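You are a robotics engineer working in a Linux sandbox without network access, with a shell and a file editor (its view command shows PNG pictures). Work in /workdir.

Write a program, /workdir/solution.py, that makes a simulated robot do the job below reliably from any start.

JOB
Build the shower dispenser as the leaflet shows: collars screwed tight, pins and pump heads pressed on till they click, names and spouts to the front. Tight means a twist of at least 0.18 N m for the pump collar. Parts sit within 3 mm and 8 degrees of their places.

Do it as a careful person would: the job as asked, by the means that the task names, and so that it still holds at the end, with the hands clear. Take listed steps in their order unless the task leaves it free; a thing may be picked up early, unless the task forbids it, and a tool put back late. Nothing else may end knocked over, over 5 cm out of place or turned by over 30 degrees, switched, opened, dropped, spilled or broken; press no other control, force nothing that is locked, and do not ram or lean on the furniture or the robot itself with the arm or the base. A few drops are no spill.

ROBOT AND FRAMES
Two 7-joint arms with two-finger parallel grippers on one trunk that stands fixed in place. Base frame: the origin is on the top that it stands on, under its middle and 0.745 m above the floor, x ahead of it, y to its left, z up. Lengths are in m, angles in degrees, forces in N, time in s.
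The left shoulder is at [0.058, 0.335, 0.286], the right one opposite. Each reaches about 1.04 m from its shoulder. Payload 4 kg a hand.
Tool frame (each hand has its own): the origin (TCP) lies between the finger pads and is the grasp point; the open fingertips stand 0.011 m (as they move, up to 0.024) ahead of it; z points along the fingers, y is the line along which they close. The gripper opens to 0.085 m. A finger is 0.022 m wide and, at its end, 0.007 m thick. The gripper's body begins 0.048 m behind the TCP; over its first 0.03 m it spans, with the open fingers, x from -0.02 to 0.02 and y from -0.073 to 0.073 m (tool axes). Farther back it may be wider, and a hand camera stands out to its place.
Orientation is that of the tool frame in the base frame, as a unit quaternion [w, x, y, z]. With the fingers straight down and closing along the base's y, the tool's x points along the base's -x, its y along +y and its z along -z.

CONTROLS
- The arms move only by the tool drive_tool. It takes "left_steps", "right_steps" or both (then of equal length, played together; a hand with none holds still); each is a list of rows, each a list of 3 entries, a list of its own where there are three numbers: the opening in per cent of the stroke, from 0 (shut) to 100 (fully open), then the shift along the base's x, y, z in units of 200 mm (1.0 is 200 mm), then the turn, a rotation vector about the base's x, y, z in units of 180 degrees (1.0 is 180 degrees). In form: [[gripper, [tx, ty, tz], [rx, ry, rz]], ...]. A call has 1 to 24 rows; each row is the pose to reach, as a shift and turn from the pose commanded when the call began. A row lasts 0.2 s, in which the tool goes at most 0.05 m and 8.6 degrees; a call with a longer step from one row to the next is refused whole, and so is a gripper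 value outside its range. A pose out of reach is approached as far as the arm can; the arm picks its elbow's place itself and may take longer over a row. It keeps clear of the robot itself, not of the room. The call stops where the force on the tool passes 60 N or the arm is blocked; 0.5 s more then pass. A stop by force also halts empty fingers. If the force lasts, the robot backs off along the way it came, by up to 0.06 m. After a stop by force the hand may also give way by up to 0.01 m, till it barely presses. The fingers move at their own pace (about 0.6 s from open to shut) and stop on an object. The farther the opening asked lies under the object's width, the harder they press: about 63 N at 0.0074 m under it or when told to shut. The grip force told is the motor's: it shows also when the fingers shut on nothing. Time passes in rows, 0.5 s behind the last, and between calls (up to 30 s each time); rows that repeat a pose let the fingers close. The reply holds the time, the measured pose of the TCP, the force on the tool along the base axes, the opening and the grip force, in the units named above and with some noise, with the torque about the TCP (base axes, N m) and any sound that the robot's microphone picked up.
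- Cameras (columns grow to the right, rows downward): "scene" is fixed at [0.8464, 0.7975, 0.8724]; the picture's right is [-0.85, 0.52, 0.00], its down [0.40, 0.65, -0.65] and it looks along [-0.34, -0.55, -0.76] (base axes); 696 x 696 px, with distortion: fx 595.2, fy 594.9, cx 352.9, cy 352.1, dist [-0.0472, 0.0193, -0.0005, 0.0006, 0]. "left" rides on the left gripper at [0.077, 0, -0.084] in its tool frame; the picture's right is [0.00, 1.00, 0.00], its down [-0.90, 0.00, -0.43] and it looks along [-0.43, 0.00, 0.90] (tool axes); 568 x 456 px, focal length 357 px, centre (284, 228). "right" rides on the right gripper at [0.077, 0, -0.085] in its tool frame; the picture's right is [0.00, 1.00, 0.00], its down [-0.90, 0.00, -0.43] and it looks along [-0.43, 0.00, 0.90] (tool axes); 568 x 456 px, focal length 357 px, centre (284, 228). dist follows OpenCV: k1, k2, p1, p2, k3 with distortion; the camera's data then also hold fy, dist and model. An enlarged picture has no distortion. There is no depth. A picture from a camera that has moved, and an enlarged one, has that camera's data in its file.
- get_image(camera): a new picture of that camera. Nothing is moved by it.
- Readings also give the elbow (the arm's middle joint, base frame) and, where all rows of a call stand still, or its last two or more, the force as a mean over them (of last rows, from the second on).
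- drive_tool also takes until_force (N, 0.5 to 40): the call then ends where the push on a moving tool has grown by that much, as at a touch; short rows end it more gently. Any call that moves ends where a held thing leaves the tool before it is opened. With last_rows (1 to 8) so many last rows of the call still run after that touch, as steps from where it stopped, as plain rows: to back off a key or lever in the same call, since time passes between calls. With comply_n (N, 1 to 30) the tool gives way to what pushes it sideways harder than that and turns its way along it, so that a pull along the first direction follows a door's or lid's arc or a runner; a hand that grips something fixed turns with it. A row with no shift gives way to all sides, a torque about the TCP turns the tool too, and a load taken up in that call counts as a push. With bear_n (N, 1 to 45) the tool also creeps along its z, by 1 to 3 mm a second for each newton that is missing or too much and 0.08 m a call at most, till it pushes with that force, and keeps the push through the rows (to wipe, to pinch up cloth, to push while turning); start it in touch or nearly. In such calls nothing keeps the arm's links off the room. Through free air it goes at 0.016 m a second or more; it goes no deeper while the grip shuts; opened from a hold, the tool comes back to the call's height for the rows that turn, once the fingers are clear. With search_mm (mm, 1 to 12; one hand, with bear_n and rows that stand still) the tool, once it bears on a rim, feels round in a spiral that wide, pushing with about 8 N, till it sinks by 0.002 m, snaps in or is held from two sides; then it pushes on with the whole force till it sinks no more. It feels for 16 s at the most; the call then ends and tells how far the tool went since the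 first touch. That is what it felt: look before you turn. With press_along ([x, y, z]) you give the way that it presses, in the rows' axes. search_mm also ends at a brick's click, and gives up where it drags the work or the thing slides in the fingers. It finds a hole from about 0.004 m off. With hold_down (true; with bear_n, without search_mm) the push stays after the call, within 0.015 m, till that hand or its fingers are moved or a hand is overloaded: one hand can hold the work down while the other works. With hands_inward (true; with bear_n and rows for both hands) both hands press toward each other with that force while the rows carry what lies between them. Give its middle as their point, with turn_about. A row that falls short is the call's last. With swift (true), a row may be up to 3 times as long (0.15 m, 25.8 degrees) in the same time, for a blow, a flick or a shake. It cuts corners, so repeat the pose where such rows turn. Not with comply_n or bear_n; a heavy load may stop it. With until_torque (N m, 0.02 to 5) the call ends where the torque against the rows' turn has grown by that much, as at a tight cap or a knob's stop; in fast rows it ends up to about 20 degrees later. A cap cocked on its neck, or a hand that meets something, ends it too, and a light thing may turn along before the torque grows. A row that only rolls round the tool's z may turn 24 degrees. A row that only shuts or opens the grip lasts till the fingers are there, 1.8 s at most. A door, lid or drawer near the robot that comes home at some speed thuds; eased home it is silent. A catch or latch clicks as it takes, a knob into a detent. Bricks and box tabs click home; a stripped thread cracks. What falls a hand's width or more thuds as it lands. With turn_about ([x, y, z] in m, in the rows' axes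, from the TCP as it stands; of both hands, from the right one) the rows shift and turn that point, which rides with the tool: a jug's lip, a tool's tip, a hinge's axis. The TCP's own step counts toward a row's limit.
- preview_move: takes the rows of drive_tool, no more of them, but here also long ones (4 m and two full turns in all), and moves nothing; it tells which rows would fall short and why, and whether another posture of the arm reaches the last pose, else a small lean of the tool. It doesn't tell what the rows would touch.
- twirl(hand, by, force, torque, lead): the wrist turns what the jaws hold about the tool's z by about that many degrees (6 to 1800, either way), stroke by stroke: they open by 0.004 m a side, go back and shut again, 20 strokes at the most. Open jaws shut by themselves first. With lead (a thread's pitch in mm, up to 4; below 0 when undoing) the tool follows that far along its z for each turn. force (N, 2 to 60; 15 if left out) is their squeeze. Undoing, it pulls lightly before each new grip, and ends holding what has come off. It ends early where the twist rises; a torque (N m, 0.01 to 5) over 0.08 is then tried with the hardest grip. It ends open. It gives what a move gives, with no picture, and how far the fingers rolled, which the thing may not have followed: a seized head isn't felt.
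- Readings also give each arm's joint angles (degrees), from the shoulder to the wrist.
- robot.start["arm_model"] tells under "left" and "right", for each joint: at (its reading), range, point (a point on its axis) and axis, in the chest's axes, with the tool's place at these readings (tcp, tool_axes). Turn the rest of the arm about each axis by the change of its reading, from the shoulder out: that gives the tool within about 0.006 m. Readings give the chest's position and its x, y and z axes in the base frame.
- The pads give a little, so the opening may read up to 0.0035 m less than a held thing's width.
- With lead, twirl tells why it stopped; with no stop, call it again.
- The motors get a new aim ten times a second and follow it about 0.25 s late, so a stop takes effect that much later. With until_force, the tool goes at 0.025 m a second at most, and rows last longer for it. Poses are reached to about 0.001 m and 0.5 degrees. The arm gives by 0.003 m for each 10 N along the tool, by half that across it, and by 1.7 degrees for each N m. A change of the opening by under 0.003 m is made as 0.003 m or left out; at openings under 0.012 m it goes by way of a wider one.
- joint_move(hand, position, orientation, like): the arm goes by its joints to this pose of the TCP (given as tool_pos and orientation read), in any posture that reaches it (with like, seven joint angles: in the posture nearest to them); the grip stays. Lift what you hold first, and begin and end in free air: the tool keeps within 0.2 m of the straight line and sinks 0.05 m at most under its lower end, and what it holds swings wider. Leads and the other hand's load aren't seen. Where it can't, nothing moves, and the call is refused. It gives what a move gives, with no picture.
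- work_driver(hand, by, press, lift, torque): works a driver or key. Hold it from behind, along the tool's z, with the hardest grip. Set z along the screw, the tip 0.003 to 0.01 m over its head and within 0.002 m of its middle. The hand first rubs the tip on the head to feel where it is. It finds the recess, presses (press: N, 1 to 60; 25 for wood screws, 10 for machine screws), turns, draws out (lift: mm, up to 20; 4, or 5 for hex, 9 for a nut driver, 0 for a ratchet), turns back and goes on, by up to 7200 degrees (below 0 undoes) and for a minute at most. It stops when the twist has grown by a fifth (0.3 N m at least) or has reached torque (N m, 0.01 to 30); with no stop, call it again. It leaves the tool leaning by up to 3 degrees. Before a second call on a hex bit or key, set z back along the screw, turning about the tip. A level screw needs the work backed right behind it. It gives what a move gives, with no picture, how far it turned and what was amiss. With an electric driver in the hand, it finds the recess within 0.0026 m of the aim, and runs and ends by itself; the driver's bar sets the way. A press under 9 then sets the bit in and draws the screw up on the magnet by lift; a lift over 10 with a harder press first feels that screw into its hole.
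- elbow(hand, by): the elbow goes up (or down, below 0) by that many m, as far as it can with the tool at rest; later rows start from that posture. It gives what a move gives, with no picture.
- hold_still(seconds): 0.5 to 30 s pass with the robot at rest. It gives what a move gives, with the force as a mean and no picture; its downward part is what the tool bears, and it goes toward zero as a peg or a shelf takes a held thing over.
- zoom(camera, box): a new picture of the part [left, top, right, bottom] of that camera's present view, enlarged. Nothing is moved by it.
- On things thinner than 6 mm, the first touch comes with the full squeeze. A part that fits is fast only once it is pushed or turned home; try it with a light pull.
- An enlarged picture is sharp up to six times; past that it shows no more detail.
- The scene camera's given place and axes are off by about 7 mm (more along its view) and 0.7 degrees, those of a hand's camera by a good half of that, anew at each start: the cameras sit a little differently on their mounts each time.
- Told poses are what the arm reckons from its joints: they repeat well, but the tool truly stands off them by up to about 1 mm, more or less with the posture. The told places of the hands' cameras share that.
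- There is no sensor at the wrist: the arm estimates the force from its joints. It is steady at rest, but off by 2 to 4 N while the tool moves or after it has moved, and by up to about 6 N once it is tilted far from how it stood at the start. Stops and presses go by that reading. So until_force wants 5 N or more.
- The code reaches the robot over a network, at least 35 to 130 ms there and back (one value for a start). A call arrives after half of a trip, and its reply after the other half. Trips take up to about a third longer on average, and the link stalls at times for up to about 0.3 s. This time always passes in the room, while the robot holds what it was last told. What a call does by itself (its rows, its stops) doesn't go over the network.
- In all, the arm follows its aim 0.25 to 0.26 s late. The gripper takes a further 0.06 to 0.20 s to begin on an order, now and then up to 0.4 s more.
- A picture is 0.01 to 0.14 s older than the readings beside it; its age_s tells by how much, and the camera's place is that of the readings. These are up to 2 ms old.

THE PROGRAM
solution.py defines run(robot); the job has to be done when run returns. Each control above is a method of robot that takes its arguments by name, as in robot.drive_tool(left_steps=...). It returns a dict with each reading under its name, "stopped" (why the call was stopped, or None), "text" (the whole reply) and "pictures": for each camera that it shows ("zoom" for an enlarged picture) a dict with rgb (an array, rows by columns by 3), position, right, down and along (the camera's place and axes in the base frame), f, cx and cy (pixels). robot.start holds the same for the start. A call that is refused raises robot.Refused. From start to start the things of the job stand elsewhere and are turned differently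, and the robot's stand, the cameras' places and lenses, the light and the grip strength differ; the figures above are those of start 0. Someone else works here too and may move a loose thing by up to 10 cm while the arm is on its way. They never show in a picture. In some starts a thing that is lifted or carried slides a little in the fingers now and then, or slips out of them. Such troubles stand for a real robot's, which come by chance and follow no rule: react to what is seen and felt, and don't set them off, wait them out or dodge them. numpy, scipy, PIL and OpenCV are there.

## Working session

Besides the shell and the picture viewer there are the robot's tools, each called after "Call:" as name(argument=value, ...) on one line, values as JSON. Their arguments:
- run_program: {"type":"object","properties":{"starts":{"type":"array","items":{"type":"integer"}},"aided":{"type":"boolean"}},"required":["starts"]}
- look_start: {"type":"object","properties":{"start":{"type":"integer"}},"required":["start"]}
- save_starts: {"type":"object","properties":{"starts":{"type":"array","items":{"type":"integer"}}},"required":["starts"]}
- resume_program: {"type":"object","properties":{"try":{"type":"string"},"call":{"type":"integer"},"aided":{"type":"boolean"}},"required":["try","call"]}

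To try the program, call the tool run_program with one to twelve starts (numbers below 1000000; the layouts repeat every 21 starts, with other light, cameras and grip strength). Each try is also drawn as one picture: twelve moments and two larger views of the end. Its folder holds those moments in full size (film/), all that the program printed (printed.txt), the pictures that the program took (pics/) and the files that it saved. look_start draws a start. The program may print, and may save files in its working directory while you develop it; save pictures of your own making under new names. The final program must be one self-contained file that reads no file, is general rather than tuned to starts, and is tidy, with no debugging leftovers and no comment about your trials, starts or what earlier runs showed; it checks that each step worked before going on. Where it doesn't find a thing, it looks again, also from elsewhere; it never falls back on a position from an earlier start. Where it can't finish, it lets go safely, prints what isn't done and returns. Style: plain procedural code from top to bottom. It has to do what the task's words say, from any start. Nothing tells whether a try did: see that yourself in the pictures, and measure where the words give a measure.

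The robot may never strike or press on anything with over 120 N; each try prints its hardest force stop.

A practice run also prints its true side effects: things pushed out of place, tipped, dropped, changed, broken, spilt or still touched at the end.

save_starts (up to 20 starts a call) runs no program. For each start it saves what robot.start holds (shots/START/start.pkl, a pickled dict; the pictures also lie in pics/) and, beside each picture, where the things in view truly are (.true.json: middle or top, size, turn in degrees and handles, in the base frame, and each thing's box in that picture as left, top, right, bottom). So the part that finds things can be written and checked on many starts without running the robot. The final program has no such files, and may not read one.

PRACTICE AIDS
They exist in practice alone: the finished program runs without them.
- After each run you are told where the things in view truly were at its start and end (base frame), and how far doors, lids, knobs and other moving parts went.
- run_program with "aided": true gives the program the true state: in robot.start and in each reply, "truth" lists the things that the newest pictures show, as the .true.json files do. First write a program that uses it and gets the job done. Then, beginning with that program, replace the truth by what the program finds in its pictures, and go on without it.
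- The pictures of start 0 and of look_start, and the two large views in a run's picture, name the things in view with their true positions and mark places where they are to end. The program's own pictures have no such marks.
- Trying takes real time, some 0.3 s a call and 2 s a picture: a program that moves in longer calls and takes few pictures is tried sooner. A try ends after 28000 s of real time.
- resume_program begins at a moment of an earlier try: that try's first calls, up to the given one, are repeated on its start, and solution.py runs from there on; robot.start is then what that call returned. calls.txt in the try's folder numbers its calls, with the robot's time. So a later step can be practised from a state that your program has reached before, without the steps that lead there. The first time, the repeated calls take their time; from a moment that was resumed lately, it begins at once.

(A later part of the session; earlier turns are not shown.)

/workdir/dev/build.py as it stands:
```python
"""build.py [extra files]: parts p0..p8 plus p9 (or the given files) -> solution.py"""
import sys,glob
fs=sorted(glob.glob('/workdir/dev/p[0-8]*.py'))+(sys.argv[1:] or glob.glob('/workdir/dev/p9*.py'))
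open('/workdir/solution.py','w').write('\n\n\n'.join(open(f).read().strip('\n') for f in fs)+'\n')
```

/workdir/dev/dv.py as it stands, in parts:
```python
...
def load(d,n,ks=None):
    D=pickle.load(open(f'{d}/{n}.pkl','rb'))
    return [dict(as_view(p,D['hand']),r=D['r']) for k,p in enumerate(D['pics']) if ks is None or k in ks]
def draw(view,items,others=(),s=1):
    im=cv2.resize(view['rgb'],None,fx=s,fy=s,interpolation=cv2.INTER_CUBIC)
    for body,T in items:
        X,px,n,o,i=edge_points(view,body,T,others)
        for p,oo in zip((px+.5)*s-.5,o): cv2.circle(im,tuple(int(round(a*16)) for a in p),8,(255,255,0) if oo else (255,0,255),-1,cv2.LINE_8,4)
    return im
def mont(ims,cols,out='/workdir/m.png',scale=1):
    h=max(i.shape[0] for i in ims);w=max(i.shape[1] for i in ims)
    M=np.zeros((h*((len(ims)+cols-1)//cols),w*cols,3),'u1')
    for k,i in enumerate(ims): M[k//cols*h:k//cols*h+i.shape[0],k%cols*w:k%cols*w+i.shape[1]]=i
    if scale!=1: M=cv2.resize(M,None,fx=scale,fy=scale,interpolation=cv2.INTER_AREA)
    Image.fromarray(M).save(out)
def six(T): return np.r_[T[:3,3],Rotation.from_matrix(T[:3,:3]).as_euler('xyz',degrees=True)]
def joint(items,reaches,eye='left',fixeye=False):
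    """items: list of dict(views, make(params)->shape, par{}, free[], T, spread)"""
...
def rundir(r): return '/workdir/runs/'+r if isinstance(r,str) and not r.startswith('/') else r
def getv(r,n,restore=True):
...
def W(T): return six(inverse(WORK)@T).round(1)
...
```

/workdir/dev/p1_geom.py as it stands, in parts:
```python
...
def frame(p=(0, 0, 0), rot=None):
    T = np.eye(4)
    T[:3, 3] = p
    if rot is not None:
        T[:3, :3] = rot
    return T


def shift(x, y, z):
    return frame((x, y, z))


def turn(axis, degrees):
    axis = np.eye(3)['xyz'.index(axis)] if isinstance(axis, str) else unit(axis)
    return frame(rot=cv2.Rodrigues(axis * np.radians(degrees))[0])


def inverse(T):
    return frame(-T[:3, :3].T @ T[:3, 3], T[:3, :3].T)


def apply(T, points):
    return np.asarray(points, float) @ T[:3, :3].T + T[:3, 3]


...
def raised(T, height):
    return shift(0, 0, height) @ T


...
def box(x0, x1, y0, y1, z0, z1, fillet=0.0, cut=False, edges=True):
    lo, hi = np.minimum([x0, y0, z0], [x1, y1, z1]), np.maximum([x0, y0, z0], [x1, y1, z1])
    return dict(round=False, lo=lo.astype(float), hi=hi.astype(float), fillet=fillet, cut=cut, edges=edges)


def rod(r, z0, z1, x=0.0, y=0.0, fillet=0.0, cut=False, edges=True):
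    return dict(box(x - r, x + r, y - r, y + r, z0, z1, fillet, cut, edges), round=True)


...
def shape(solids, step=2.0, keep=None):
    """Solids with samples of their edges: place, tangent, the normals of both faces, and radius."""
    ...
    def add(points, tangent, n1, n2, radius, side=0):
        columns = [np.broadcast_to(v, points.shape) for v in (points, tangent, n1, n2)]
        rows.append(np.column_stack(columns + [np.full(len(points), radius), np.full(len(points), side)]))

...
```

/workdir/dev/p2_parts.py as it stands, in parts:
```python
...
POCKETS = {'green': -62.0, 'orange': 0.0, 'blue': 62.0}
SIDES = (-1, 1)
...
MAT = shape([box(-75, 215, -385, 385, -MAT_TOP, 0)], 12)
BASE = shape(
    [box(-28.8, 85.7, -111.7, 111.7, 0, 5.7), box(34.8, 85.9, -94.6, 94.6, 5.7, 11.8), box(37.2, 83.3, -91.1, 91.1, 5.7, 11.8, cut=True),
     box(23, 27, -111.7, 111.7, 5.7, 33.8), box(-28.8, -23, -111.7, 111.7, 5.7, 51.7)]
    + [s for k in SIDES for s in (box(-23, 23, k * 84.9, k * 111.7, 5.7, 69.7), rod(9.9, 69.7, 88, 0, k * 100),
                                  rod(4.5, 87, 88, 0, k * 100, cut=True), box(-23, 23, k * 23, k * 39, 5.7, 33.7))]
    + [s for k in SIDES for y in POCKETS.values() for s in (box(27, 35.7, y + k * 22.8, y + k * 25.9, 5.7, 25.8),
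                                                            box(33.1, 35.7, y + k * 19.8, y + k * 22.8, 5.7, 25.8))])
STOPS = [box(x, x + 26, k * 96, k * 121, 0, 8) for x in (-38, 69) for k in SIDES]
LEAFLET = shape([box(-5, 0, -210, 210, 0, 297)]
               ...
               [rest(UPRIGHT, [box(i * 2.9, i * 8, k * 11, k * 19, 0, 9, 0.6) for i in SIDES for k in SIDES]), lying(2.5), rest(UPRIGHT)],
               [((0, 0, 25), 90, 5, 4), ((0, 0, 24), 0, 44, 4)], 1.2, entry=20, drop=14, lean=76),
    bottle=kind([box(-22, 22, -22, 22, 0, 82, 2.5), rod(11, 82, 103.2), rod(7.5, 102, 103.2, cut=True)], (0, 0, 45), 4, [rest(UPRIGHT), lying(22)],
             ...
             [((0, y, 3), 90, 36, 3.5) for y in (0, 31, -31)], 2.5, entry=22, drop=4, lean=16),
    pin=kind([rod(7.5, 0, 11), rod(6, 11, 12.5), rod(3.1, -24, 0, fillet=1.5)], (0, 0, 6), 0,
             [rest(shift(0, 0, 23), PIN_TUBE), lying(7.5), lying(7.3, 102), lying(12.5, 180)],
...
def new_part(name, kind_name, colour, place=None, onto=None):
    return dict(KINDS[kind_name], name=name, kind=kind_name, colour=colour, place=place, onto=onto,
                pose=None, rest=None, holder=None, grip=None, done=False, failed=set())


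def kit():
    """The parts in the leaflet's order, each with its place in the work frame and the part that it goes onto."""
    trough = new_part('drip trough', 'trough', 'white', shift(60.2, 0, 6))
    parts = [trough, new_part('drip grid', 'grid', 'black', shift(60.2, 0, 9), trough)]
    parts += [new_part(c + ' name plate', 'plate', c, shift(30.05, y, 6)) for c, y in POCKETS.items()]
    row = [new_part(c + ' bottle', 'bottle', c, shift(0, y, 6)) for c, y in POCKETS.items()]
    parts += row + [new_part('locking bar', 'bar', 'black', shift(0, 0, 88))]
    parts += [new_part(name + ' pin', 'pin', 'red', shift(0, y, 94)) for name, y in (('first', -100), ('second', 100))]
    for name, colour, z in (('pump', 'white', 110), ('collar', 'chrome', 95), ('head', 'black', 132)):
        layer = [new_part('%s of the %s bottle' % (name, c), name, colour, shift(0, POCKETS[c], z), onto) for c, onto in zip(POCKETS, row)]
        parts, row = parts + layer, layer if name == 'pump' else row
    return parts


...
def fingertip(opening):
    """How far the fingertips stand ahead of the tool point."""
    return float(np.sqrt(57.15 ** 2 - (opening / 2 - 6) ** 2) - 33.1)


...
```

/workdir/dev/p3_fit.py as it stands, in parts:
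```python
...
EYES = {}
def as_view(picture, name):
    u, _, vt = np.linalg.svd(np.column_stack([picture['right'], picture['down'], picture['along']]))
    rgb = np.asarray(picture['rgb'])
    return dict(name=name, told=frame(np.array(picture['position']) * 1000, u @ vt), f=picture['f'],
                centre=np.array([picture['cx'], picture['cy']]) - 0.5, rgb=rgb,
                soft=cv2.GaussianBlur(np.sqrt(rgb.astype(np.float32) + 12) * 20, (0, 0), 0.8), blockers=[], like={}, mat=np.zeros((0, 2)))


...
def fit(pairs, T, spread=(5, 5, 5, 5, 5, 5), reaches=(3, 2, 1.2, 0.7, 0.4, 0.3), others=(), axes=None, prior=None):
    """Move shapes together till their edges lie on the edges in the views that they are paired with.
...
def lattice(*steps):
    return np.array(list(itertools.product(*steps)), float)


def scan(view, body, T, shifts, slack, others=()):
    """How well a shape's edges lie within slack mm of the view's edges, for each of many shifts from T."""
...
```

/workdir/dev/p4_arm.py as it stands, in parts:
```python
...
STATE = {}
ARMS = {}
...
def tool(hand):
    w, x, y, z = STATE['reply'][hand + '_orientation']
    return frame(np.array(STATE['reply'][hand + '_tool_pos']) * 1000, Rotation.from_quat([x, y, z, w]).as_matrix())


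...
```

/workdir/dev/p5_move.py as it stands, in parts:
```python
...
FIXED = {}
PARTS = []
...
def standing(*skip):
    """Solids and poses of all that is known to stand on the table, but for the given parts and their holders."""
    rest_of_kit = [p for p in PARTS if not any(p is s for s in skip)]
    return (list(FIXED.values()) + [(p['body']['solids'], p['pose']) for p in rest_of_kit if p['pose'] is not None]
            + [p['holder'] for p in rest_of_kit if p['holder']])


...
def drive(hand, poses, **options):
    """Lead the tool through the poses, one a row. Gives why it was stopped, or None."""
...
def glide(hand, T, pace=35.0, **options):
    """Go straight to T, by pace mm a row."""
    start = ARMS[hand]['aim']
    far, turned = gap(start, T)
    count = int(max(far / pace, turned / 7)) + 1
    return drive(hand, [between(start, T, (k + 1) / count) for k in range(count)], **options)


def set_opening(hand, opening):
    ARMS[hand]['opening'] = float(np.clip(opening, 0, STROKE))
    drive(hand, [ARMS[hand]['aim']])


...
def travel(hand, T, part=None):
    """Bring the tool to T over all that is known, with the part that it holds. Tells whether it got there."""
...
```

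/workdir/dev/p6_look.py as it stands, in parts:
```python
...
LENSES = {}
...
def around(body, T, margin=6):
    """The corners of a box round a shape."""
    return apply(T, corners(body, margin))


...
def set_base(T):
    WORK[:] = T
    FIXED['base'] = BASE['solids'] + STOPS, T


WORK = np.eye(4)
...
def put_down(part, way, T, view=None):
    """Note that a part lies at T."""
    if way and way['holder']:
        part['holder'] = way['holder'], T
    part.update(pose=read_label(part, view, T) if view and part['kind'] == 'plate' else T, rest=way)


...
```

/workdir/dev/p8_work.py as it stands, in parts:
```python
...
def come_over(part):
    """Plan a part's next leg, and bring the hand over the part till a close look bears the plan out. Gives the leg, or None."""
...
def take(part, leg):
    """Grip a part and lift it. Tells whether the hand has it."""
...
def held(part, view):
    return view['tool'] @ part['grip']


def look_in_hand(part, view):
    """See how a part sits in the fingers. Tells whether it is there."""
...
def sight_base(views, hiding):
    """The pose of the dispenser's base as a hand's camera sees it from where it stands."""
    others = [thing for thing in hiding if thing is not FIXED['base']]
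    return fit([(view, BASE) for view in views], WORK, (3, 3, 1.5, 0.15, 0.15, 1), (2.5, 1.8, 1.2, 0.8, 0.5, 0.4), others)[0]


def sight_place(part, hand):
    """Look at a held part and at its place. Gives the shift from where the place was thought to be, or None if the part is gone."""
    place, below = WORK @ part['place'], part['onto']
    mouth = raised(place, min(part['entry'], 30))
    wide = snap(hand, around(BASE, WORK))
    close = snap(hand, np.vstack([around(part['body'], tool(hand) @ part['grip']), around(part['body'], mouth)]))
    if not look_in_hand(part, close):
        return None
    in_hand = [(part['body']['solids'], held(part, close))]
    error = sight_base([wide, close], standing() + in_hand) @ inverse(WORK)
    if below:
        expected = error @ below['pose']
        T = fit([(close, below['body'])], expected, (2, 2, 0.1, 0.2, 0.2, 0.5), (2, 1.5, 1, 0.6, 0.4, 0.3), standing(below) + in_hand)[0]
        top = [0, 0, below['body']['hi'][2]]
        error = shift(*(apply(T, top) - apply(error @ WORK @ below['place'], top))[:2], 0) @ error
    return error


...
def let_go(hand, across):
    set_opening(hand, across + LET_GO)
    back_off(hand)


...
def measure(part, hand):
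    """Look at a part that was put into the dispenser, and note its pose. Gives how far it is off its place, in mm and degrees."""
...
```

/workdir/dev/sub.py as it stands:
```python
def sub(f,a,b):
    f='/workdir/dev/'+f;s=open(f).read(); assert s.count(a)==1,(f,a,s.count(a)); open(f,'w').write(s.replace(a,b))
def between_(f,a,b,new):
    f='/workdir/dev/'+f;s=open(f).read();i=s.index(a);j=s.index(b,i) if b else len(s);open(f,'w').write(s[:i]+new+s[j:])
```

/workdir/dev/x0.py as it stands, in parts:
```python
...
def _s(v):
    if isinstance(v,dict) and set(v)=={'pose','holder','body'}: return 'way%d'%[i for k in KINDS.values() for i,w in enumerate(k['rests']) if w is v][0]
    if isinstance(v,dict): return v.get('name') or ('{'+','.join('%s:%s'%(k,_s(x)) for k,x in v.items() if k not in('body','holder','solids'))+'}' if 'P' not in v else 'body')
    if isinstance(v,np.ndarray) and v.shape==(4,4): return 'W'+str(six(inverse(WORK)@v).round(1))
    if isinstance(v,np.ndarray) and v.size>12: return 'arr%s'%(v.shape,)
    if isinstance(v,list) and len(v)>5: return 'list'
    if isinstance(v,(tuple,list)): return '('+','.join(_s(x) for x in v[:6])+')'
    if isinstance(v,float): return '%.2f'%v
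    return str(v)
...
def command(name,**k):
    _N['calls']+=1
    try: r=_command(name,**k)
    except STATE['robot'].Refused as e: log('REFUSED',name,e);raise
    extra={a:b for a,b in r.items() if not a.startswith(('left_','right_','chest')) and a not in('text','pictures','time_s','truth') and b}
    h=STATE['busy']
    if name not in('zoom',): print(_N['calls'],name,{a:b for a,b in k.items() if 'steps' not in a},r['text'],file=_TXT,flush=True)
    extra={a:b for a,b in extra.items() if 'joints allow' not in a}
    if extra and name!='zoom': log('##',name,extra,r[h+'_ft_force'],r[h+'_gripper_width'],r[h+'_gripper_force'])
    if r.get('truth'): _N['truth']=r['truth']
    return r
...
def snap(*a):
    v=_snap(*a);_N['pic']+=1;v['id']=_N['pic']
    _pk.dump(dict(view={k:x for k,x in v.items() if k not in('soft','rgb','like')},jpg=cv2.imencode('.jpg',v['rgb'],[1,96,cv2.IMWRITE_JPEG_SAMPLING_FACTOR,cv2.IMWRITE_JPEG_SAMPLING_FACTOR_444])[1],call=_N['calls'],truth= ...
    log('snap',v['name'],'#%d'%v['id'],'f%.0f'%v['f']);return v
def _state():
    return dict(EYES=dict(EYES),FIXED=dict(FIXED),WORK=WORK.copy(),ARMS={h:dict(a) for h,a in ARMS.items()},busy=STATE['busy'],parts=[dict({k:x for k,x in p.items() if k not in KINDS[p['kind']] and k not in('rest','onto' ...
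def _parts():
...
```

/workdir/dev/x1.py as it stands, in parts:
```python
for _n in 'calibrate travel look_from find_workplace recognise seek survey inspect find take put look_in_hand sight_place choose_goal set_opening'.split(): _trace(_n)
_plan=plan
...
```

View /workdir/m.png

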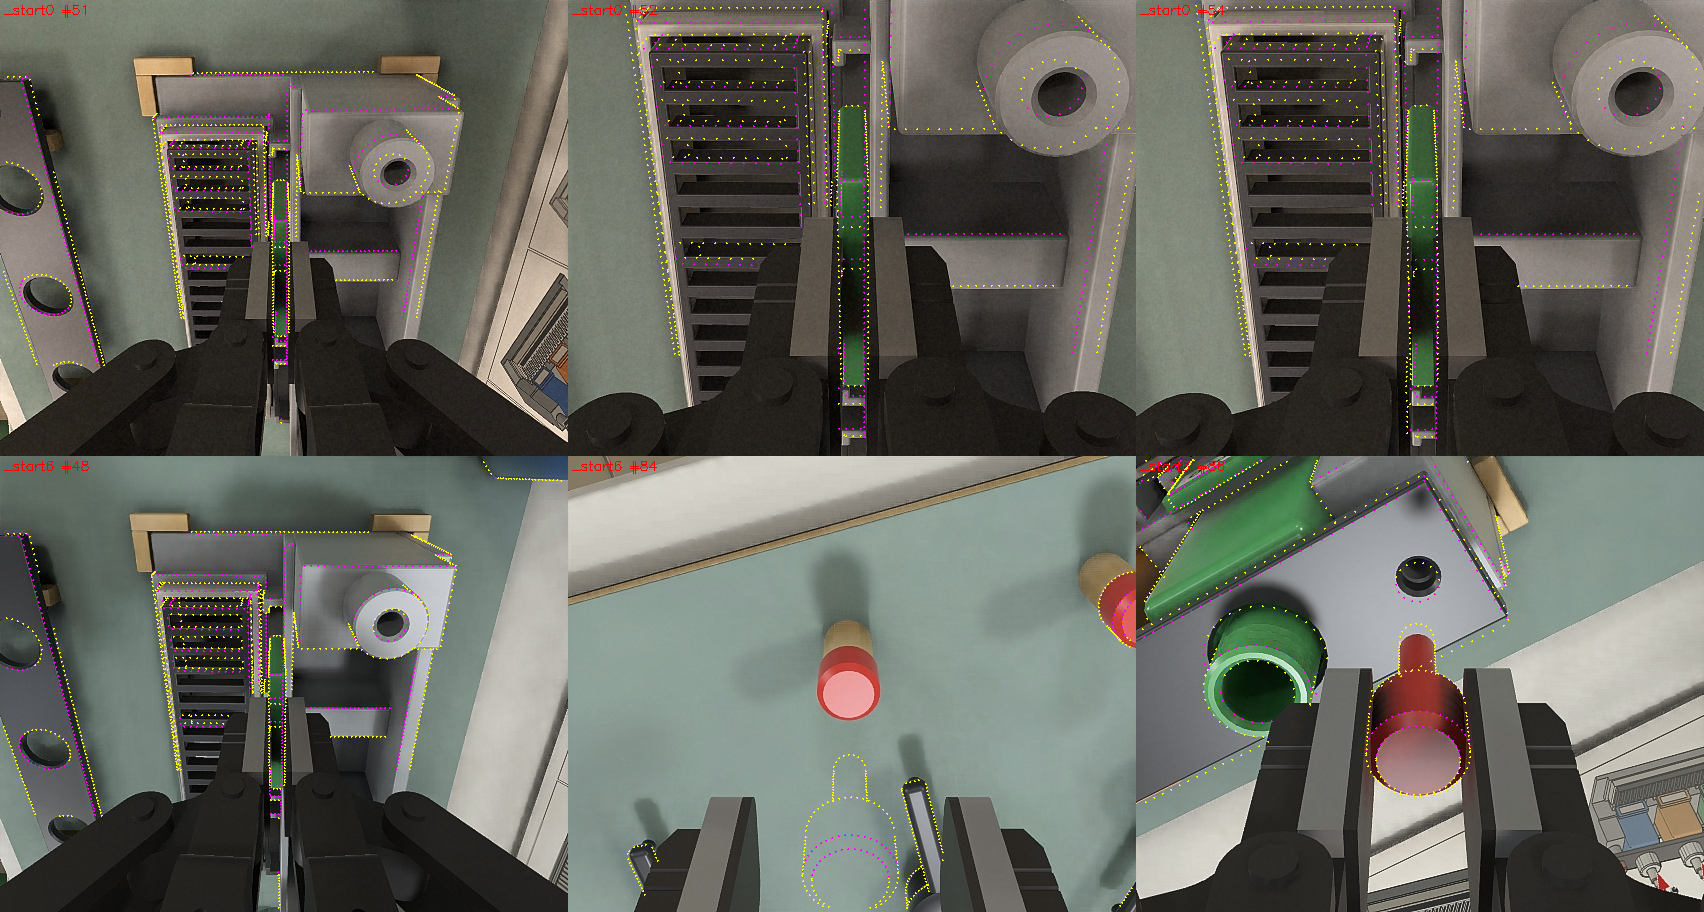

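```bash
cd /workdir; cat > dev/a.py <<'E'
exec(open('/workdir/dev/dv.py').read())
ims=[]
for r,k in [('014_start0',51),('014_start0',53),('014_start0',59),('014_start6',48)]:
    wide=getv(r,k);close=getv(r,k+1);part=[p for p in PARTS if p['grip'] is not None][0]
    print(r,six(WORK),'tool',W(close['tool']),'grip0',six(part['grip']))
    look_in_hand(part,close);print(' grip',six(part['grip']))
    ih=[(part['body']['solids'],held(part,close))]
    B=sight_base([wide,close],standing()+ih);print(' base',W(B),six(B))
    others=[t for t in standing()+ih if t is not FIXED['base']]
    B2=fit([(v,BASE) for v in (wide,close)],B,(9,9,9,2,2,2),(1,.8,.6,.5,.4,.4,.4),others);print(' free',W(B2[0]),B2[1])
    if k in(51,48): 
        ims.append(draw(close,[(BASE,B)],others,s=2)[:600,200:1100])
mont(ims,2)
E
python dev/a.py; grep -A8 -E '^(126|127) ' runs/014_start0/texts.txt | cut -c1-200;  grep -A22 -E '^127 ' runs/014_start0/texts.txt | tail -6| cut -c1-500
```

```text
014_start0 [436.73 259.43  12.     0.     0.     0.03] tool [  29.4  -61.8  100.8 -179.8   -0.   -90.2] grip0 [   0.08   -0.     44.29 -180.      0.    -90.  ]
 grip [  0.28  -0.06  44.29 179.75   0.13 -90.31]
 base [-0.8  0.6  0.4 -0.1  0.   0. ] [435.88 259.98  12.43  -0.08   0.     0.03]
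 free [-1.1  0.4  0.4 -0.3 -0.3  0.1] 0.42489071590765914
014_start0 [436.73 259.43  12.     0.     0.     0.03] tool [ 30.5 -61.7 100.4 180.    0.1 -90.2] grip0 [  0.28  -0.06  44.29 179.75   0.13 -90.3 ]
 grip [  0.32  -0.03  44.29 179.71   0.23 -90.5 ]
 base [-0.7  0.7  0.2 -0.1 -0.  -0.1] [436.01 260.09  12.19  -0.05  -0.03  -0.06]
 free [-0.8  0.5  0.1 -0.3 -0.3 -0. ] 0.4141524535183634
014_start0 [436.73 259.43  12.     0.     0.     0.03] tool [ 30.8 -61.3 100.9 179.8   0.1 -90.9] grip0 [  0.34   0.05  44.27 179.7    0.35 -90.67]
 grip [  0.3    0.04  44.29 179.69   0.3  -90.81]
 base [-0.4  0.7  0.4 -0.1 -0.  -0.2] [436.37 260.13  12.37  -0.06  -0.04  -0.16]
 free [-0.3  0.8  0.  -0.2 -0.5 -0.2] 0.3343959674288605
014_start6 [420.63  88.47  12.     0.     0.   -45.01] tool [ 29.9 -61.9 100.8 180.    0.  -89.7] grip0 [   0.25   -0.     44.58 -180.      0.    -90.  ]
 grip [  0.41  -0.02  44.6  179.72   0.24 -90.54]
 base [-0.2 -0.1 -0.  -0.   0.1  0.1] [420.4   88.51  11.99  -0.01   0.11 -44.92]
 free [-0.2 -0.2  0.1 -0.   0.2  0. ] 0.5704739373245568
126 drive_tool {} time_s: 193.1
left_tool_pos: [0.4657, 0.1983, 0.0886]
left_orientation: [-0.001, -0.706, 0.708, 0.001]
left_ft_force: [-1.9, -0.8, 1.3]
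left_moment: [0.08, -0.22, 0.15]
left_gripper_width: 0.005
left_gripper_force: 60.3
left_joint angles: [17.9, 32.6, 0.0, 107.7, 0.0, 39.7, 72.3]
left_elbow: [0.2781, 0.2662, 0.6399]
--
127 drive_tool {'until_force': 7} time_s: 194.8
left_tool_pos: [0.4657, 0.198, 0.0809]
left_orientation: [-0.001, -0.706, 0.708, 0.001]
left_ft_force: [-0.1, -2.5, 1.4]
left_moment: [0.31, 0.12, 0.21]
left_gripper_width: 0.005
left_gripper_force: 60.2
left_joint angles: [17.8, 33.5, -0.1, 108.1, 0.1, 38.5, 72.1]
left_elbow: [0.2829, 0.2641, 0.6371]
left joints allow a turn about the tool's z of: [160.0, -310.0]
chest position: [0.0003, 0.0, 0.2857]
chest axes: [[1.0, 0.0, 0.0], [0.0, 1.0, 0.0], [0.0, 0.0, 1.0]]
stopped in row 5 (left hand): the force on the tool changed by as much as was asked; the commanded pose now lies on the row's line, as far along as the tool got
128 drive_tool {} time_s: 196.0
left_tool_pos: [0.466, 0.1984, 0.113]
```

View /workdir/m.png

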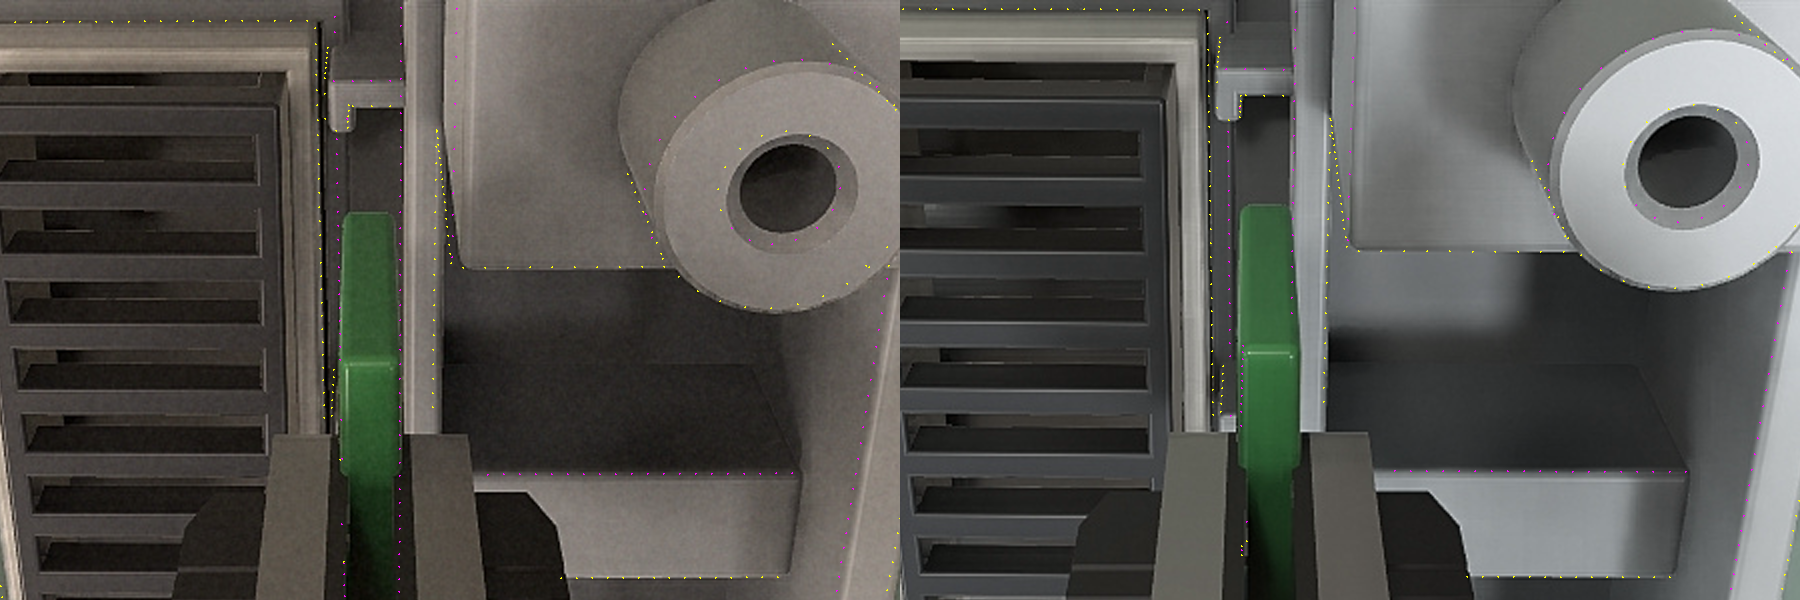

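```bash
cd /workdir; grep -E 'snap left' runs/014_start6/log.txt | awk '{print $1,$5}' | tr '\n' ' '; cat > dev/a.py <<'E'
exec(open('/workdir/dev/dv.py').read())
r='014_start6'
def base(ztop=88.,rtop=9.,rp=10.,zch=87.,rh=4.5,ri=3.5,zi=87.,blk=69.7,by=84.9,ey=111.7,bx=23.,fw=33.8,bw=51.7,dv=33.7,d0=23.,d1=39.,g=25.8,g0=22.8,g1=25.9,g2=19.8,gx=33.1,gx1=35.7,f1=27.,fl=5.7,rim=11.8,r0=34.8,r1=85.9,ry=94.6,i0=37.2,i1=83.3,iy=91.1,bk=28.8,fr=85.7):
    return shape([box(-bk, fr, -ey,ey, 0, fl), box(r0,r1, -ry,ry, fl, rim), box(i0,i1, -iy,iy, fl, rim, cut=True),
     box(bx, f1, -ey,ey, fl, fw), box(-bk, -bx, -ey,ey, fl, bw)]
    + [s for k in SIDES for s in (box(-bx, bx, k * by, k * ey, fl, blk), rod(rp, blk, zch, 0, k * 100),rod(rtop, zch, ztop, 0, k * 100),
                                  rod(rh, zi, ztop, 0, k * 100, cut=True),rod(ri, zi-1, zi, 0, k * 100, cut=True), box(-bx, bx, k * d0, k * d1, fl, dv))]
    + [s for k in SIDES for y in POCKETS.values() for s in (box(f1, gx1, y + k * g0, y + k * g1, fl, g),
                                                            box(gx, gx1, y + k * g2, y + k * g0, fl, g))],1.3)
import inspect as I
par={k:v.default for k,v in I.signature(base).parameters.items()}
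vs=[]
for k in [10,37,38,39,40,42,43,44,45,47,48,49,50,52,53,57,58,70,71,72]:
    v=getv(r,k)
    if v['name']!='left': continue
    oth=[t for t in standing() if t is not FIXED['base']]+[(p['body']['solids'],v['tool']@p['grip']) for p in PARTS if p['grip'] is not None]
    v['blockers']=v['blockers']+oth;vs.append(v)
    B=fit([(v,BASE)],WORK,(3,3,3,.3,.3,1),(1.5,1.2,1,.8,.6,.5,.4,.4));print(k,W(B[0]),B[1:])
    v['told']=WORK@inverse(B[0])@v['told'];v['blockers']=[(s,WORK@inverse(B[0])@T) if i==0 else (s,T) for i,(s,T) in enumerate(v['blockers'])]
it=dict(views=vs,make=base,par=par,free=list(par),T=WORK.copy(),spread=[.01]*6)
joint([it],(1,.8,.6,.5,.4,.4,.3,.3),fixeye=True)
E
python dev/a.py
```

```text
7 #1 10 #2 13 #3 28 #10 60 #36 63 #37 73 #38 74 #39 81 #40 82 #41 88 #42 98 #43 99 #44 106 #45 107 #46 113 #47 123 #48 124 #49 131 #50 132 #51 138 #52 146 #53 147 #54 154 #55 155 #56 161 #57 171 #58 172 #59 179 #60 180 #61 186 #62 196 #63 197 #64 204 #65 205 #66 211 #67 221 #68 232 #69 242 #70 243 #71 250 #72 251 #73 257 #74 267 #75 268 #76 275 #77 276 #78 282 #79 291 #80 292 #81 299 #82 300 #83 305 #84 313 #85 314 #86 320 #87 321 #88 327 #89 328 #90 334 #91 335 #92 341 #93 342 #94 10 [-0.1 -0.5 -0.1 -0.1  0.  -0. ] (0.1537520330321899, 1419)
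37 [0. 0. 0. 0. 0. 0.] (0.0, 2)
38 [-0.1 -0.1 -0.2 -0.1 -0.2 -0. ] (0.6715688330573237, 398)
39 [-0.1 -0.1 -0.2 -0.  -0.2 -0. ] (0.6544267621443346, 398)
40 [ 0.2 -0.3 -0.1 -0.1 -0.2 -0.1] (0.6880415362939633, 863)
42 [0. 0. 0. 0. 0. 0.] (0.0, 0)
43 [-0.   0.1 -0.2  0.1 -0.1 -0.1] (0.7286514464639317, 347)
44 [-0.   0.1 -0.2  0.1 -0.1 -0.1] (0.7353295412255559, 348)
45 [ 0.1 -0.1 -0.4  0.  -0.1 -0. ] (0.6416447427812865, 976)
47 [0. 0. 0. 0. 0. 0.] (0.0, 0)
48 [-0.2 -0.2  0.  -0.   0.2  0.1] (0.5720458437126573, 657)
49 [-0.2 -0.1 -0.  -0.   0.1  0. ] (0.6068208750142067, 433)
50 [ 0.2 -0.  -0.3  0.  -0.1 -0.2] (0.5978258641626305, 908)
52 [ 0.2 -0.3 -0.2  0.   0.   0.1] (0.473785878018345, 41)
53 [ 0.1 -0.2  0.1 -0.1  0.3  0. ] (0.5874164810259445, 649)
57 [0. 0. 0. 0. 0. 0.] (0.0, 0)
58 [-0.2 -0.2 -0.1  0.   0.1 -0. ] (0.5748090451642843, 548)
70 [-0.3 -0.3 -0.8  0.2  0.   0.2] (0.5361908451277153, 281)
71 [-0.3  0.2 -0.   0.1  0.1  0.1] (0.5892577482423049, 227)
72 [-0.1  0.4  0.5  0.3  0.1 -0. ] (0.6107455021747891, 579)
eye [-0.66  1.56 -0.4  -0.3  -0.13  0.03] [(0.65, 0.121)]
    [420.68  88.52  12.    -0.02  -0.01 -44.99] ztop=88.71(0.09) rtop=9.58(0.05) rp=9.77(0.04) zch=88.39(0.09) rh=4.45(0.10) ri=3.40(0.07) zi=87.47(0.14) blk=69.42(0.08) by=84.97(0.04) ey=111.83(0.03) bx=22.98(0.02) fw=33.86(0.09) bw=51.74(0.05) dv=33.54(0.04) d0=23.07(0.03) d1=39.05(0.03) g=25.79(0.06) g0=22.77(0.05) g1=25.86(0.04) g2=19.74(0.07) gx=33.22(0.05) gx1=35.89(0.04) f1=26.91(0.03) fl=5.44(0.07) rim=10.98(0.09) r0=34.89(0.04) r1=86.04(0.03) ry=94.95(0.04) i0=37.67(0.04) i1=83.46(0.03) iy=91.28(0.04) bk=28.69(0.03) fr=85.63(0.06)
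```

```bash
cd /workdir; python - <<'E'
import json,glob
seen=set()
for f in sorted(glob.glob('shots/*/pics/*.true.json')):
    d=json.load(open(f))
    items=d if isinstance(d,list) else d.get('things',d)
    for t in items:
        k=(t['name'],tuple(t.get('size',())))
        if k not in seen: seen.add(k);print({a:b for a,b in t.items() if a!='box'})
E
cat runs/014_start6/pics/000_left.json; echo; cat runs/014_start6/pics/000_scene.json; ls runs/014_start6/film
```

```text
{'name': 'refill bottle', 'centre': [0.4, 0.018, 0.064], 'size': [0.044, 0.044, 0.104], 'yaw': 21.0, 'tilt': 0, 'foot_top_z': [0.012, 0.116]}
{'name': 'name plate', 'centre': [0.605, -0.079, 0.027], 'size': [0.044, 0.005, 0.03], 'yaw': 90.0, 'tilt': 0, 'foot_top_z': [0.012, 0.042]}
{'name': 'dosing pump', 'centre': [0.4, 0.435, 0.078], 'size': [0.021, 0.021, 0.127], 'yaw': 90.0, 'tilt': 0, 'foot_top_z': [0.014, 0.141]}
{'name': 'locking bar', 'centre': [0.59, 0.26, 0.025], 'size': [0.224, 0.036, 0.006], 'yaw': 90.0, 'tilt': 0, 'foot_top_z': [0.022, 0.028]}
{'name': 'drip trough', 'centre': [0.468, 0.0, 0.02], 'size': [0.18, 0.044, 0.016], 'yaw': 90.0, 'tilt': 0, 'foot_top_z': [0.012, 0.028]}
{'name': 'drip grid', 'centre': [0.572, -0.016, 0.023], 'size': [0.172, 0.036, 0.021], 'yaw': -90.0, 'tilt': 0, 'foot_top_z': [0.012, 0.033]}
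{'name': 'pump collar', 'centre': [0.482, 0.44, 0.022], 'size': [0.029, 0.029, 0.02], 'yaw': -175.0, 'tilt': 0, 'foot_top_z': [0.012, 0.032]}
{'name': 'pump head', 'centre': [0.544, 0.435, 0.021], 'size': [0.026, 0.063, 0.018], 'yaw': 90.0, 'tilt': 0, 'foot_top_z': [0.012, 0.031]}
{"position": [0.4228, 0.4102, 0.429], "right": [0.0006, 1.0, 0.0013], "down": [0.9028, -0.0011, 0.4302], "along": [0.4302, 0.0009, -0.9028], "f": 357.0, "cx": 284.0, "cy": 228.0, "age_s": 0.026}
{"position": [0.5714, -0.4076, 1.44], "right": [0.9726, 0.2326, 0.0], "down": [0.2201, -0.9201, -0.324], "along": [-0.0754, 0.3151, -0.946], "f": 833.2, "cx": 352.9, "cy": 352.1, "fy": 832.7, "dist": [-0.0472, 0.0193, -0.0005, 0.0006, 0], "model": "radial", "age_s": 0.032}00_0s.png
01_31s.png
02_53s.png
03_78s.png
04_102s.png
05_128s.png
06_169s.png
07_211s.png
08_261s.png
09_328s.png
10_409s.png
11_483s.png
```

```bash
cd /workdir; cat > dev/b.py <<'E'
exec(open('/workdir/dev/sub.py').read())
between_('p2_parts.py',"BASE = shape(","STOPS =","""BASE = shape(
    [box(-28.8, 85.7, -111.8, 111.8, 0, 5.6), box(34.9, 86, -95, 95, 5.6, 11), box(37.6, 83.5, -91.2, 91.2, 5.6, 11, cut=True),
     box(23, 27, -111.8, 111.8, 5.6, 33.8), box(-28.8, -23, -111.8, 111.8, 5.6, 51.7)]
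    + [s for k in SIDES for s in (box(-23, 23, k * 85, k * 111.8, 5.6, 69.5), rod(9.8, 69.5, 88.8, 0, k * 100), box(-23, 23, k * 23, k * 39, 5.6, 33.6),
                                  rod(4.4, 87.6, 88.8, 0, k * 100, cut=True), rod(3.4, 86, 87.6, 0, k * 100, cut=True))]
    + [s for k in SIDES for y in POCKETS.values() for s in (box(27, 35.8, y + k * 22.8, y + k * 25.9, 5.6, 25.8),
                                                            box(33.2, 35.8, y + k * 19.8, y + k * 22.8, 5.6, 25.8))])
""")
sub('p2_parts.py',"'white', shift(60.2, 0, 6))","'white', shift(60.4, 0, 6))")
sub('p2_parts.py',"shift(60.2, 0, 9), trough)","shift(60.4, 0, 9), trough)")
sub('p2_parts.py',"shift(30.05, y, 6)","shift(30.05, y, 12)")
sub('p2_parts.py',"1.2, entry=20, drop=14, lean=76","1.2, entry=22, drop=8, lean=76")
sub('p2_parts.py',"shift(0, 0, 88))]","shift(0, 0, 89))]")
sub('p2_parts.py',"shift(0, y, 94))","shift(0, y, 95))")
sub('p2_parts.py',"rod(3.1, -24, 0, fillet=1.5)","rod(3.1, -20, 0, fillet=1)")
between_('p8_work.py',"    others = [thing for thing in hiding if thing is not FIXED['base']]","def sight_place","""    others, shifts = [thing for thing in hiding if thing is not FIXED['base']], 0.5 * lattice(range(-7, 8), range(-7, 8), [0])
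    T = shift(*shifts[sum(scan(view, BASE, WORK, shifts, 0.5, others) for view in views).argmax()]) @ WORK
    return fit([(view, BASE) for view in views], T, (3, 3, 1.5, 0.15, 0.15, 1), (1.2, 1, 0.8, 0.6, 0.5, 0.4), others)[0]


""")
sub('x0.py',"busy=STATE['busy'],parts","busy=STATE['busy'],LENSES={n:dict(l,rgb=l['rgb'].shape,soft=None) for n,l in LENSES.items()},parts")
sub('x0.py',"for _n in 'calibrate","""def restore(robot,blob):
    import base64,zlib
    s=_pk.loads(zlib.decompress(base64.b64decode(blob)))
    EYES.update(s['EYES']);FIXED.update(s['FIXED']);WORK[:]=s['WORK'];set_base(WORK.copy());ARMS.update(s['ARMS']);STATE.update(robot=robot,reply=robot.start,busy=s['busy'],steady=False)
    LENSES.update({n:dict(l,rgb=np.zeros(l['rgb'],'u1')) for n,l in s['LENSES'].items()});_N['calls']=s['call']
    PARTS[:]=kit();PARTS.extend(new_part('tube','tube','wood') for _ in s['parts'][len(PARTS):])
    for p,q in zip(PARTS,s['parts']): p.update({k:x for k,x in q.items() if k!='place'},rest=None if not q['rest'] else p['rests'][q['rest'][0]])
def P(name): return [p for p in PARTS if p['name'].startswith(name)][0]
def feel(h,tag=''):
    r=STATE['reply'];log('feel',tag,six(inverse(WORK)@tool(h))[:3],'aim',six(inverse(WORK)@ARMS[h]['aim'])[:3],r[h+'_ft_force'],r[h+'_moment'],r[h+'_gripper_width'],r[h+'_gripper_force'])
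_sb=sight_base
def sight_base(*a):
    T=_sb(*a);log('base',_s(T));return T
for _n in 'calibrate""")
sub('x0.py',"""    if isinstance(v,dict): return v.get('name')""","""    if isinstance(v,dict) and 'index' in v: return 'leg'
    if isinstance(v,dict): return v.get('name')""")
sub('x0.py',"    extra={a:b for a,b in extra.items() if 'joints allow' not in a}","    extra={a:(b[:110] if isinstance(b,str) else b) for a,b in extra.items() if 'joints allow' not in a}")
E
python dev/b.py
cat > dev/mkres.py <<'E'
"""mkres.py run view -> dev/xs.py with the state at the hold_still before that view; prints the call to resume at"""
exec(open('/workdir/dev/dv.py').read())
import base64,zlib,json
r,k=sys.argv[1],int(sys.argv[2]);D=pickle.load(open('%s/v%03d.pkl'%(rundir(r),k),'rb'));s=D['state']
if 'LENSES' not in s:
    s['LENSES']={}
    for n in('scene','left','right'):
        p=json.load(open('%s/pics/000_%s.json'%(rundir(r),n)));p['rgb']=np.array(Image.open('%s/pics/000_%s.png'%(rundir(r),n)))[...,:3]
        l=as_view(p,n);s['LENSES'][n]=dict(l,rgb=l['rgb'].shape,soft=None)
calls=[l.split() for l in open(rundir(r)+'/calls.txt')];calls={int(c[0]):c[3] for c in calls if c[0].isdigit()}
c=D['call']
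while calls[c]=='zoom': c-=1
s['call']=c;print('resume at',r,c,calls[c])
open('/workdir/dev/xs.py','w').write('BLOB=%r\n'%base64.b64encode(zlib.compress(pickle.dumps(s),9)).decode())
E
python dev/mkres.py 014_start6 85
cat > dev/a.py <<'E'
exec(open('/workdir/dev/dv.py').read())
def log(*a): pass
for r,k in [('014_start0',51),('014_start0',53),('014_start0',59),('014_start6',48),('014_start6',85)]:
    wide=getv(r,k);close=getv(r,k+1);part=[p for p in PARTS if p['grip'] is not None][0]
    ih=[(part['body']['solids'],held(part,close))]
    B=sight_base([wide,close],standing()+ih);print(' base',W(B),six(B))
def pin(L=20.,r=3.1,R=7.5,h=11.,R2=6.,h2=12.5): return shape([rod(R, 0, h), rod(R2, h, h2), rod(r, -L, 0, fillet=1)],.7)
it=dict(views=[close],make=pin,par=dict(L=20.,r=3.1,R=7.5,h=11.,R2=6.,h2=12.5),free=['L','r','R','R2'],T=held(part,close),spread=[.5,.5,.2,.3,.3,.3])
joint([it],(1.5,1,.8,.6,.5,.4,.3),fixeye=True)
E
python dev/a.py
cat > dev/x2.py <<'E'
def run(robot):
    restore(robot,BLOB);h='left'
    for p in PARTS[2:5]: p['pose']=WORK@p['place']
    PARTS[8]['pose']=WORK@PARTS[8]['place']
    part=P('first pin');err=sight_place(part,h)
    T=err@WORK@part['place']@turn('z',0)
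    T=frame(apply(T,[0,0,0]),(tool(h)@part['grip'])[:3,:3]);T=T@inverse(part['grip'])
    T=ARMS[h]['aim']@np.eye(4);T=shift(*(apply(err@WORK@part['place'],[0,0,-18])-apply(T@part['grip'],[0,0,-18])))@T
    glide(h,raised(T,26),12);feel(h)
    for z in list(range(22,-13,-2)):
        s=glide(h,raised(T,z),3);feel(h,z)
        if s or STATE['reply'][h+'_ft_force'][2]>45: break
    glide(h,tool(h));feel(h)
    snap(h,around(part['body'],WORK@part['place'],20))
    let_go(h,15);part['grip']=None;put_down(part,None,WORK@part['place']);measure(part,h)
    part=P('second pin');leg=come_over(part);take(part,leg)
    T=leg['goal']['pose']@inverse(part['grip']);travel(h,raised(T,50),part);err=sight_place(part,h);T=err@leg['goal']['pose']@inverse(part['grip'])
    T=shift(1.5,0,0)@T
    glide(h,raised(T,26),12);glide(h,raised(T,0),4,until_force=7);feel(h)
    drive(h,[ARMS[h]['aim']]*2,bear_n=10,search_mm=4);feel(h);log(STATE['reply']['text'][-500:])
    ARMS[h]['aim']=tool(h)
    let_go(h,15);part['grip']=None;put_down(part,None,WORK@part['place']);measure(part,h)
    set_opening(h,0)
    T=frame(apply(err@WORK@part['place'],[0,0,12.5+fingertip(0)]),T[:3,:3])
    glide(h,raised(T,25),12);glide(h,raised(T,-3),4,until_force=7);feel(h)
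    glide(h,raised(T,-15),2,until_force=40);feel(h)
    glide(h,raised(T,70));measure(part,h)
    part=P('pump of the green');leg=come_over(part);take(part,leg)
    T=leg['goal']['pose']@inverse(part['grip']);travel(h,raised(T,126),part);err=sight_place(part,h)
    snap('scene',around(part['body'],tool(h)@part['grip'],10))
E
python dev/build.py dev/x0.py dev/xs.py dev/x2.py
```

```text
resume at 014_start6 312 hold_still
 base [-1.7  0.6  0.3 -0.1  0.1  0.2] [434.99 260.06  12.31  -0.13   0.11   0.18]
 base [-1.7  0.7  0.1 -0.1  0.   0.1] [435.07 260.17  12.08  -0.1    0.04   0.11]
 base [-1.9  0.9  0.1 -0.1  0.1  0.1] [434.87 260.34  12.1   -0.12   0.1    0.17]
 base [-0.1 -0.1  0.  -0.   0.   0.1] [420.51  88.45  12.03  -0.04   0.05 -44.95]
 base [ 0.1 -0.1  0.3  0.  -0.2 -0. ] [420.67  88.31  12.33   0.02  -0.19 -45.01]
eye [-0.66  1.56 -0.4  -0.3  -0.13  0.03] [(0.72, 0.042)]
    [350.14  16.91 157.34   0.08  -0.22 -15.11] L=20.01(0.47) r=3.04(0.10) R=7.42(0.08) R2=5.97(0.08)Traceback (most recent call last):
  File "/workdir/dev/b.py", line 24, in <module>
    sub('x0.py',"for _n in 'calibrate","""def restore(robot,blob):
    ~~~^^^^^^^^^^^^^^^^^^^^^^^^^^^^^^^^^^^^^^^^^^^^^^^^^^^^^^^^^^^
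        import base64,zlib
        ^^^^^^^^^^^^^^^^^^
    ...<10 lines>...
        T=_sb(*a);log('base',_s(T));return T
        ^^^^^^^^^^^^^^^^^^^^^^^^^^^^^^^^^^^^
    for _n in 'calibrate""")
    ^^^^^^^^^^^^^^^^^^^^^^^^
  File "<string>", line 2, in sub
AssertionError: ('/workdir/dev/x0.py', "for _n in 'calibrate", 0)
```

```bash
cd /workdir; python - <<'E'
x1=open('dev/x1.py').read()
i=x1.index('def run(robot)')
open('dev/x0.py','a').write('\n'+x1[:i]);open('dev/x1.py','w').write(x1[i:])
b=open('dev/b.py').read()
exec("exec(open('/workdir/dev/sub.py').read())\n"+b[b.index('''sub('x0.py',"for _n in 'calibrate'''):])
E
sed -i 's/rod(3.1, -20, 0, fillet=1)/rod(3, -20, 0, fillet=1)/' dev/p2_parts.py; python dev/build.py dev/x0.py dev/xs.py dev/x2.py; python -c "exec(open('/workdir/solution.py').read())"; rm -f log.txt texts.txt
```

```text
(no output)
```

Call:
resume_program(try="014_start6", call=312, aided=true)

```text
start 6: the program ran to its end; ended at 536 s after 78 calls; force stops 0; side effects: pumps pump is still touched; picture: runs/015_start6/film.png
truly, at the start (base frame, m): refill bottle middle [0.208, -0.047, 0.064], turned 17.0 degrees; name plate middle [0.301, -0.272, 0.027], turned 45.0 degrees; dosing pump middle [0.52, 0.237, 0.078], turned 45.0 degrees; refill bottle middle [0.075, -0.214, 0.022], turned 66.0 degrees; name plate middle [0.417, -0.156, 0.027], turned 45.0 degrees; dosing pump middle [0.578, 0.295, 0.078], turned 45.0 degrees; refill bottle middle [0.26, 0.018, 0.064], turned 88.0 degrees; name plate middle [0.359, -0.214, 0.027], turned 45.0 degrees; dosing pump middle [0.636, 0.353, 0.078], turned 45.0 degrees; locking bar middle [0.53, -0.021, 0.025], turned 45.0 degrees; drip trough middle [0.26, -0.119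, 0.02], turned 45.0 degrees; drip grid middle [0.313, -0.171, 0.023], turned 45.0 degrees; pump collar middle [0.566, 0.191, 0.022], turned 45.0 degrees; pump head middle [0.623, 0.154, 0.021], turned -170.0 degrees; pump collar middle [0.624, 0.249, 0.022], turned 45.0 degrees; pump head middle [0.679, 0.193, 0.021], turned 45.0 degrees
truly, at the end (base frame, m): refill bottle middle [0.377, 0.044, 0.07], turned 45.0 degrees; name plate middle [0.398, 0.023, 0.039], turned 45.0 degrees; dosing pump middle [0.376, 0.044, 0.216], turned 2.0 degrees; refill bottle middle [0.421, 0.088, 0.07], turned 45.0 degrees; name plate middle [0.442, 0.067, 0.039], turned 45.0 degrees; dosing pump middle [0.578, 0.295, 0.078], turned 45.0 degrees; refill bottle middle [0.465, 0.132, 0.07], turned 135.0 degrees; name plate middle [0.486, 0.111, 0.039], turned 45.0 degrees; dosing pump middle [0.636, 0.353, 0.078], turned 45.0 degrees; locking bar middle [0.421, 0.088, 0.104], turned 45.0 degrees; drip trough middle [0.463, 0.046, 0.026], turned 45.0 degrees; drip grid middle [0.464, 0.046, 0.032], turned 45.0 degrees; pump collar middle [0.566, 0.191, 0.022], turned 45.0 degrees; pump head middle [0.623, 0.154, 0.021], turned -170.0 degrees; pump collar middle [0.624, 0.249, 0.022], turned 45.0 degrees; pump head middle [0.679, 0.193, 0.021], turned 45.0 degrees
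```

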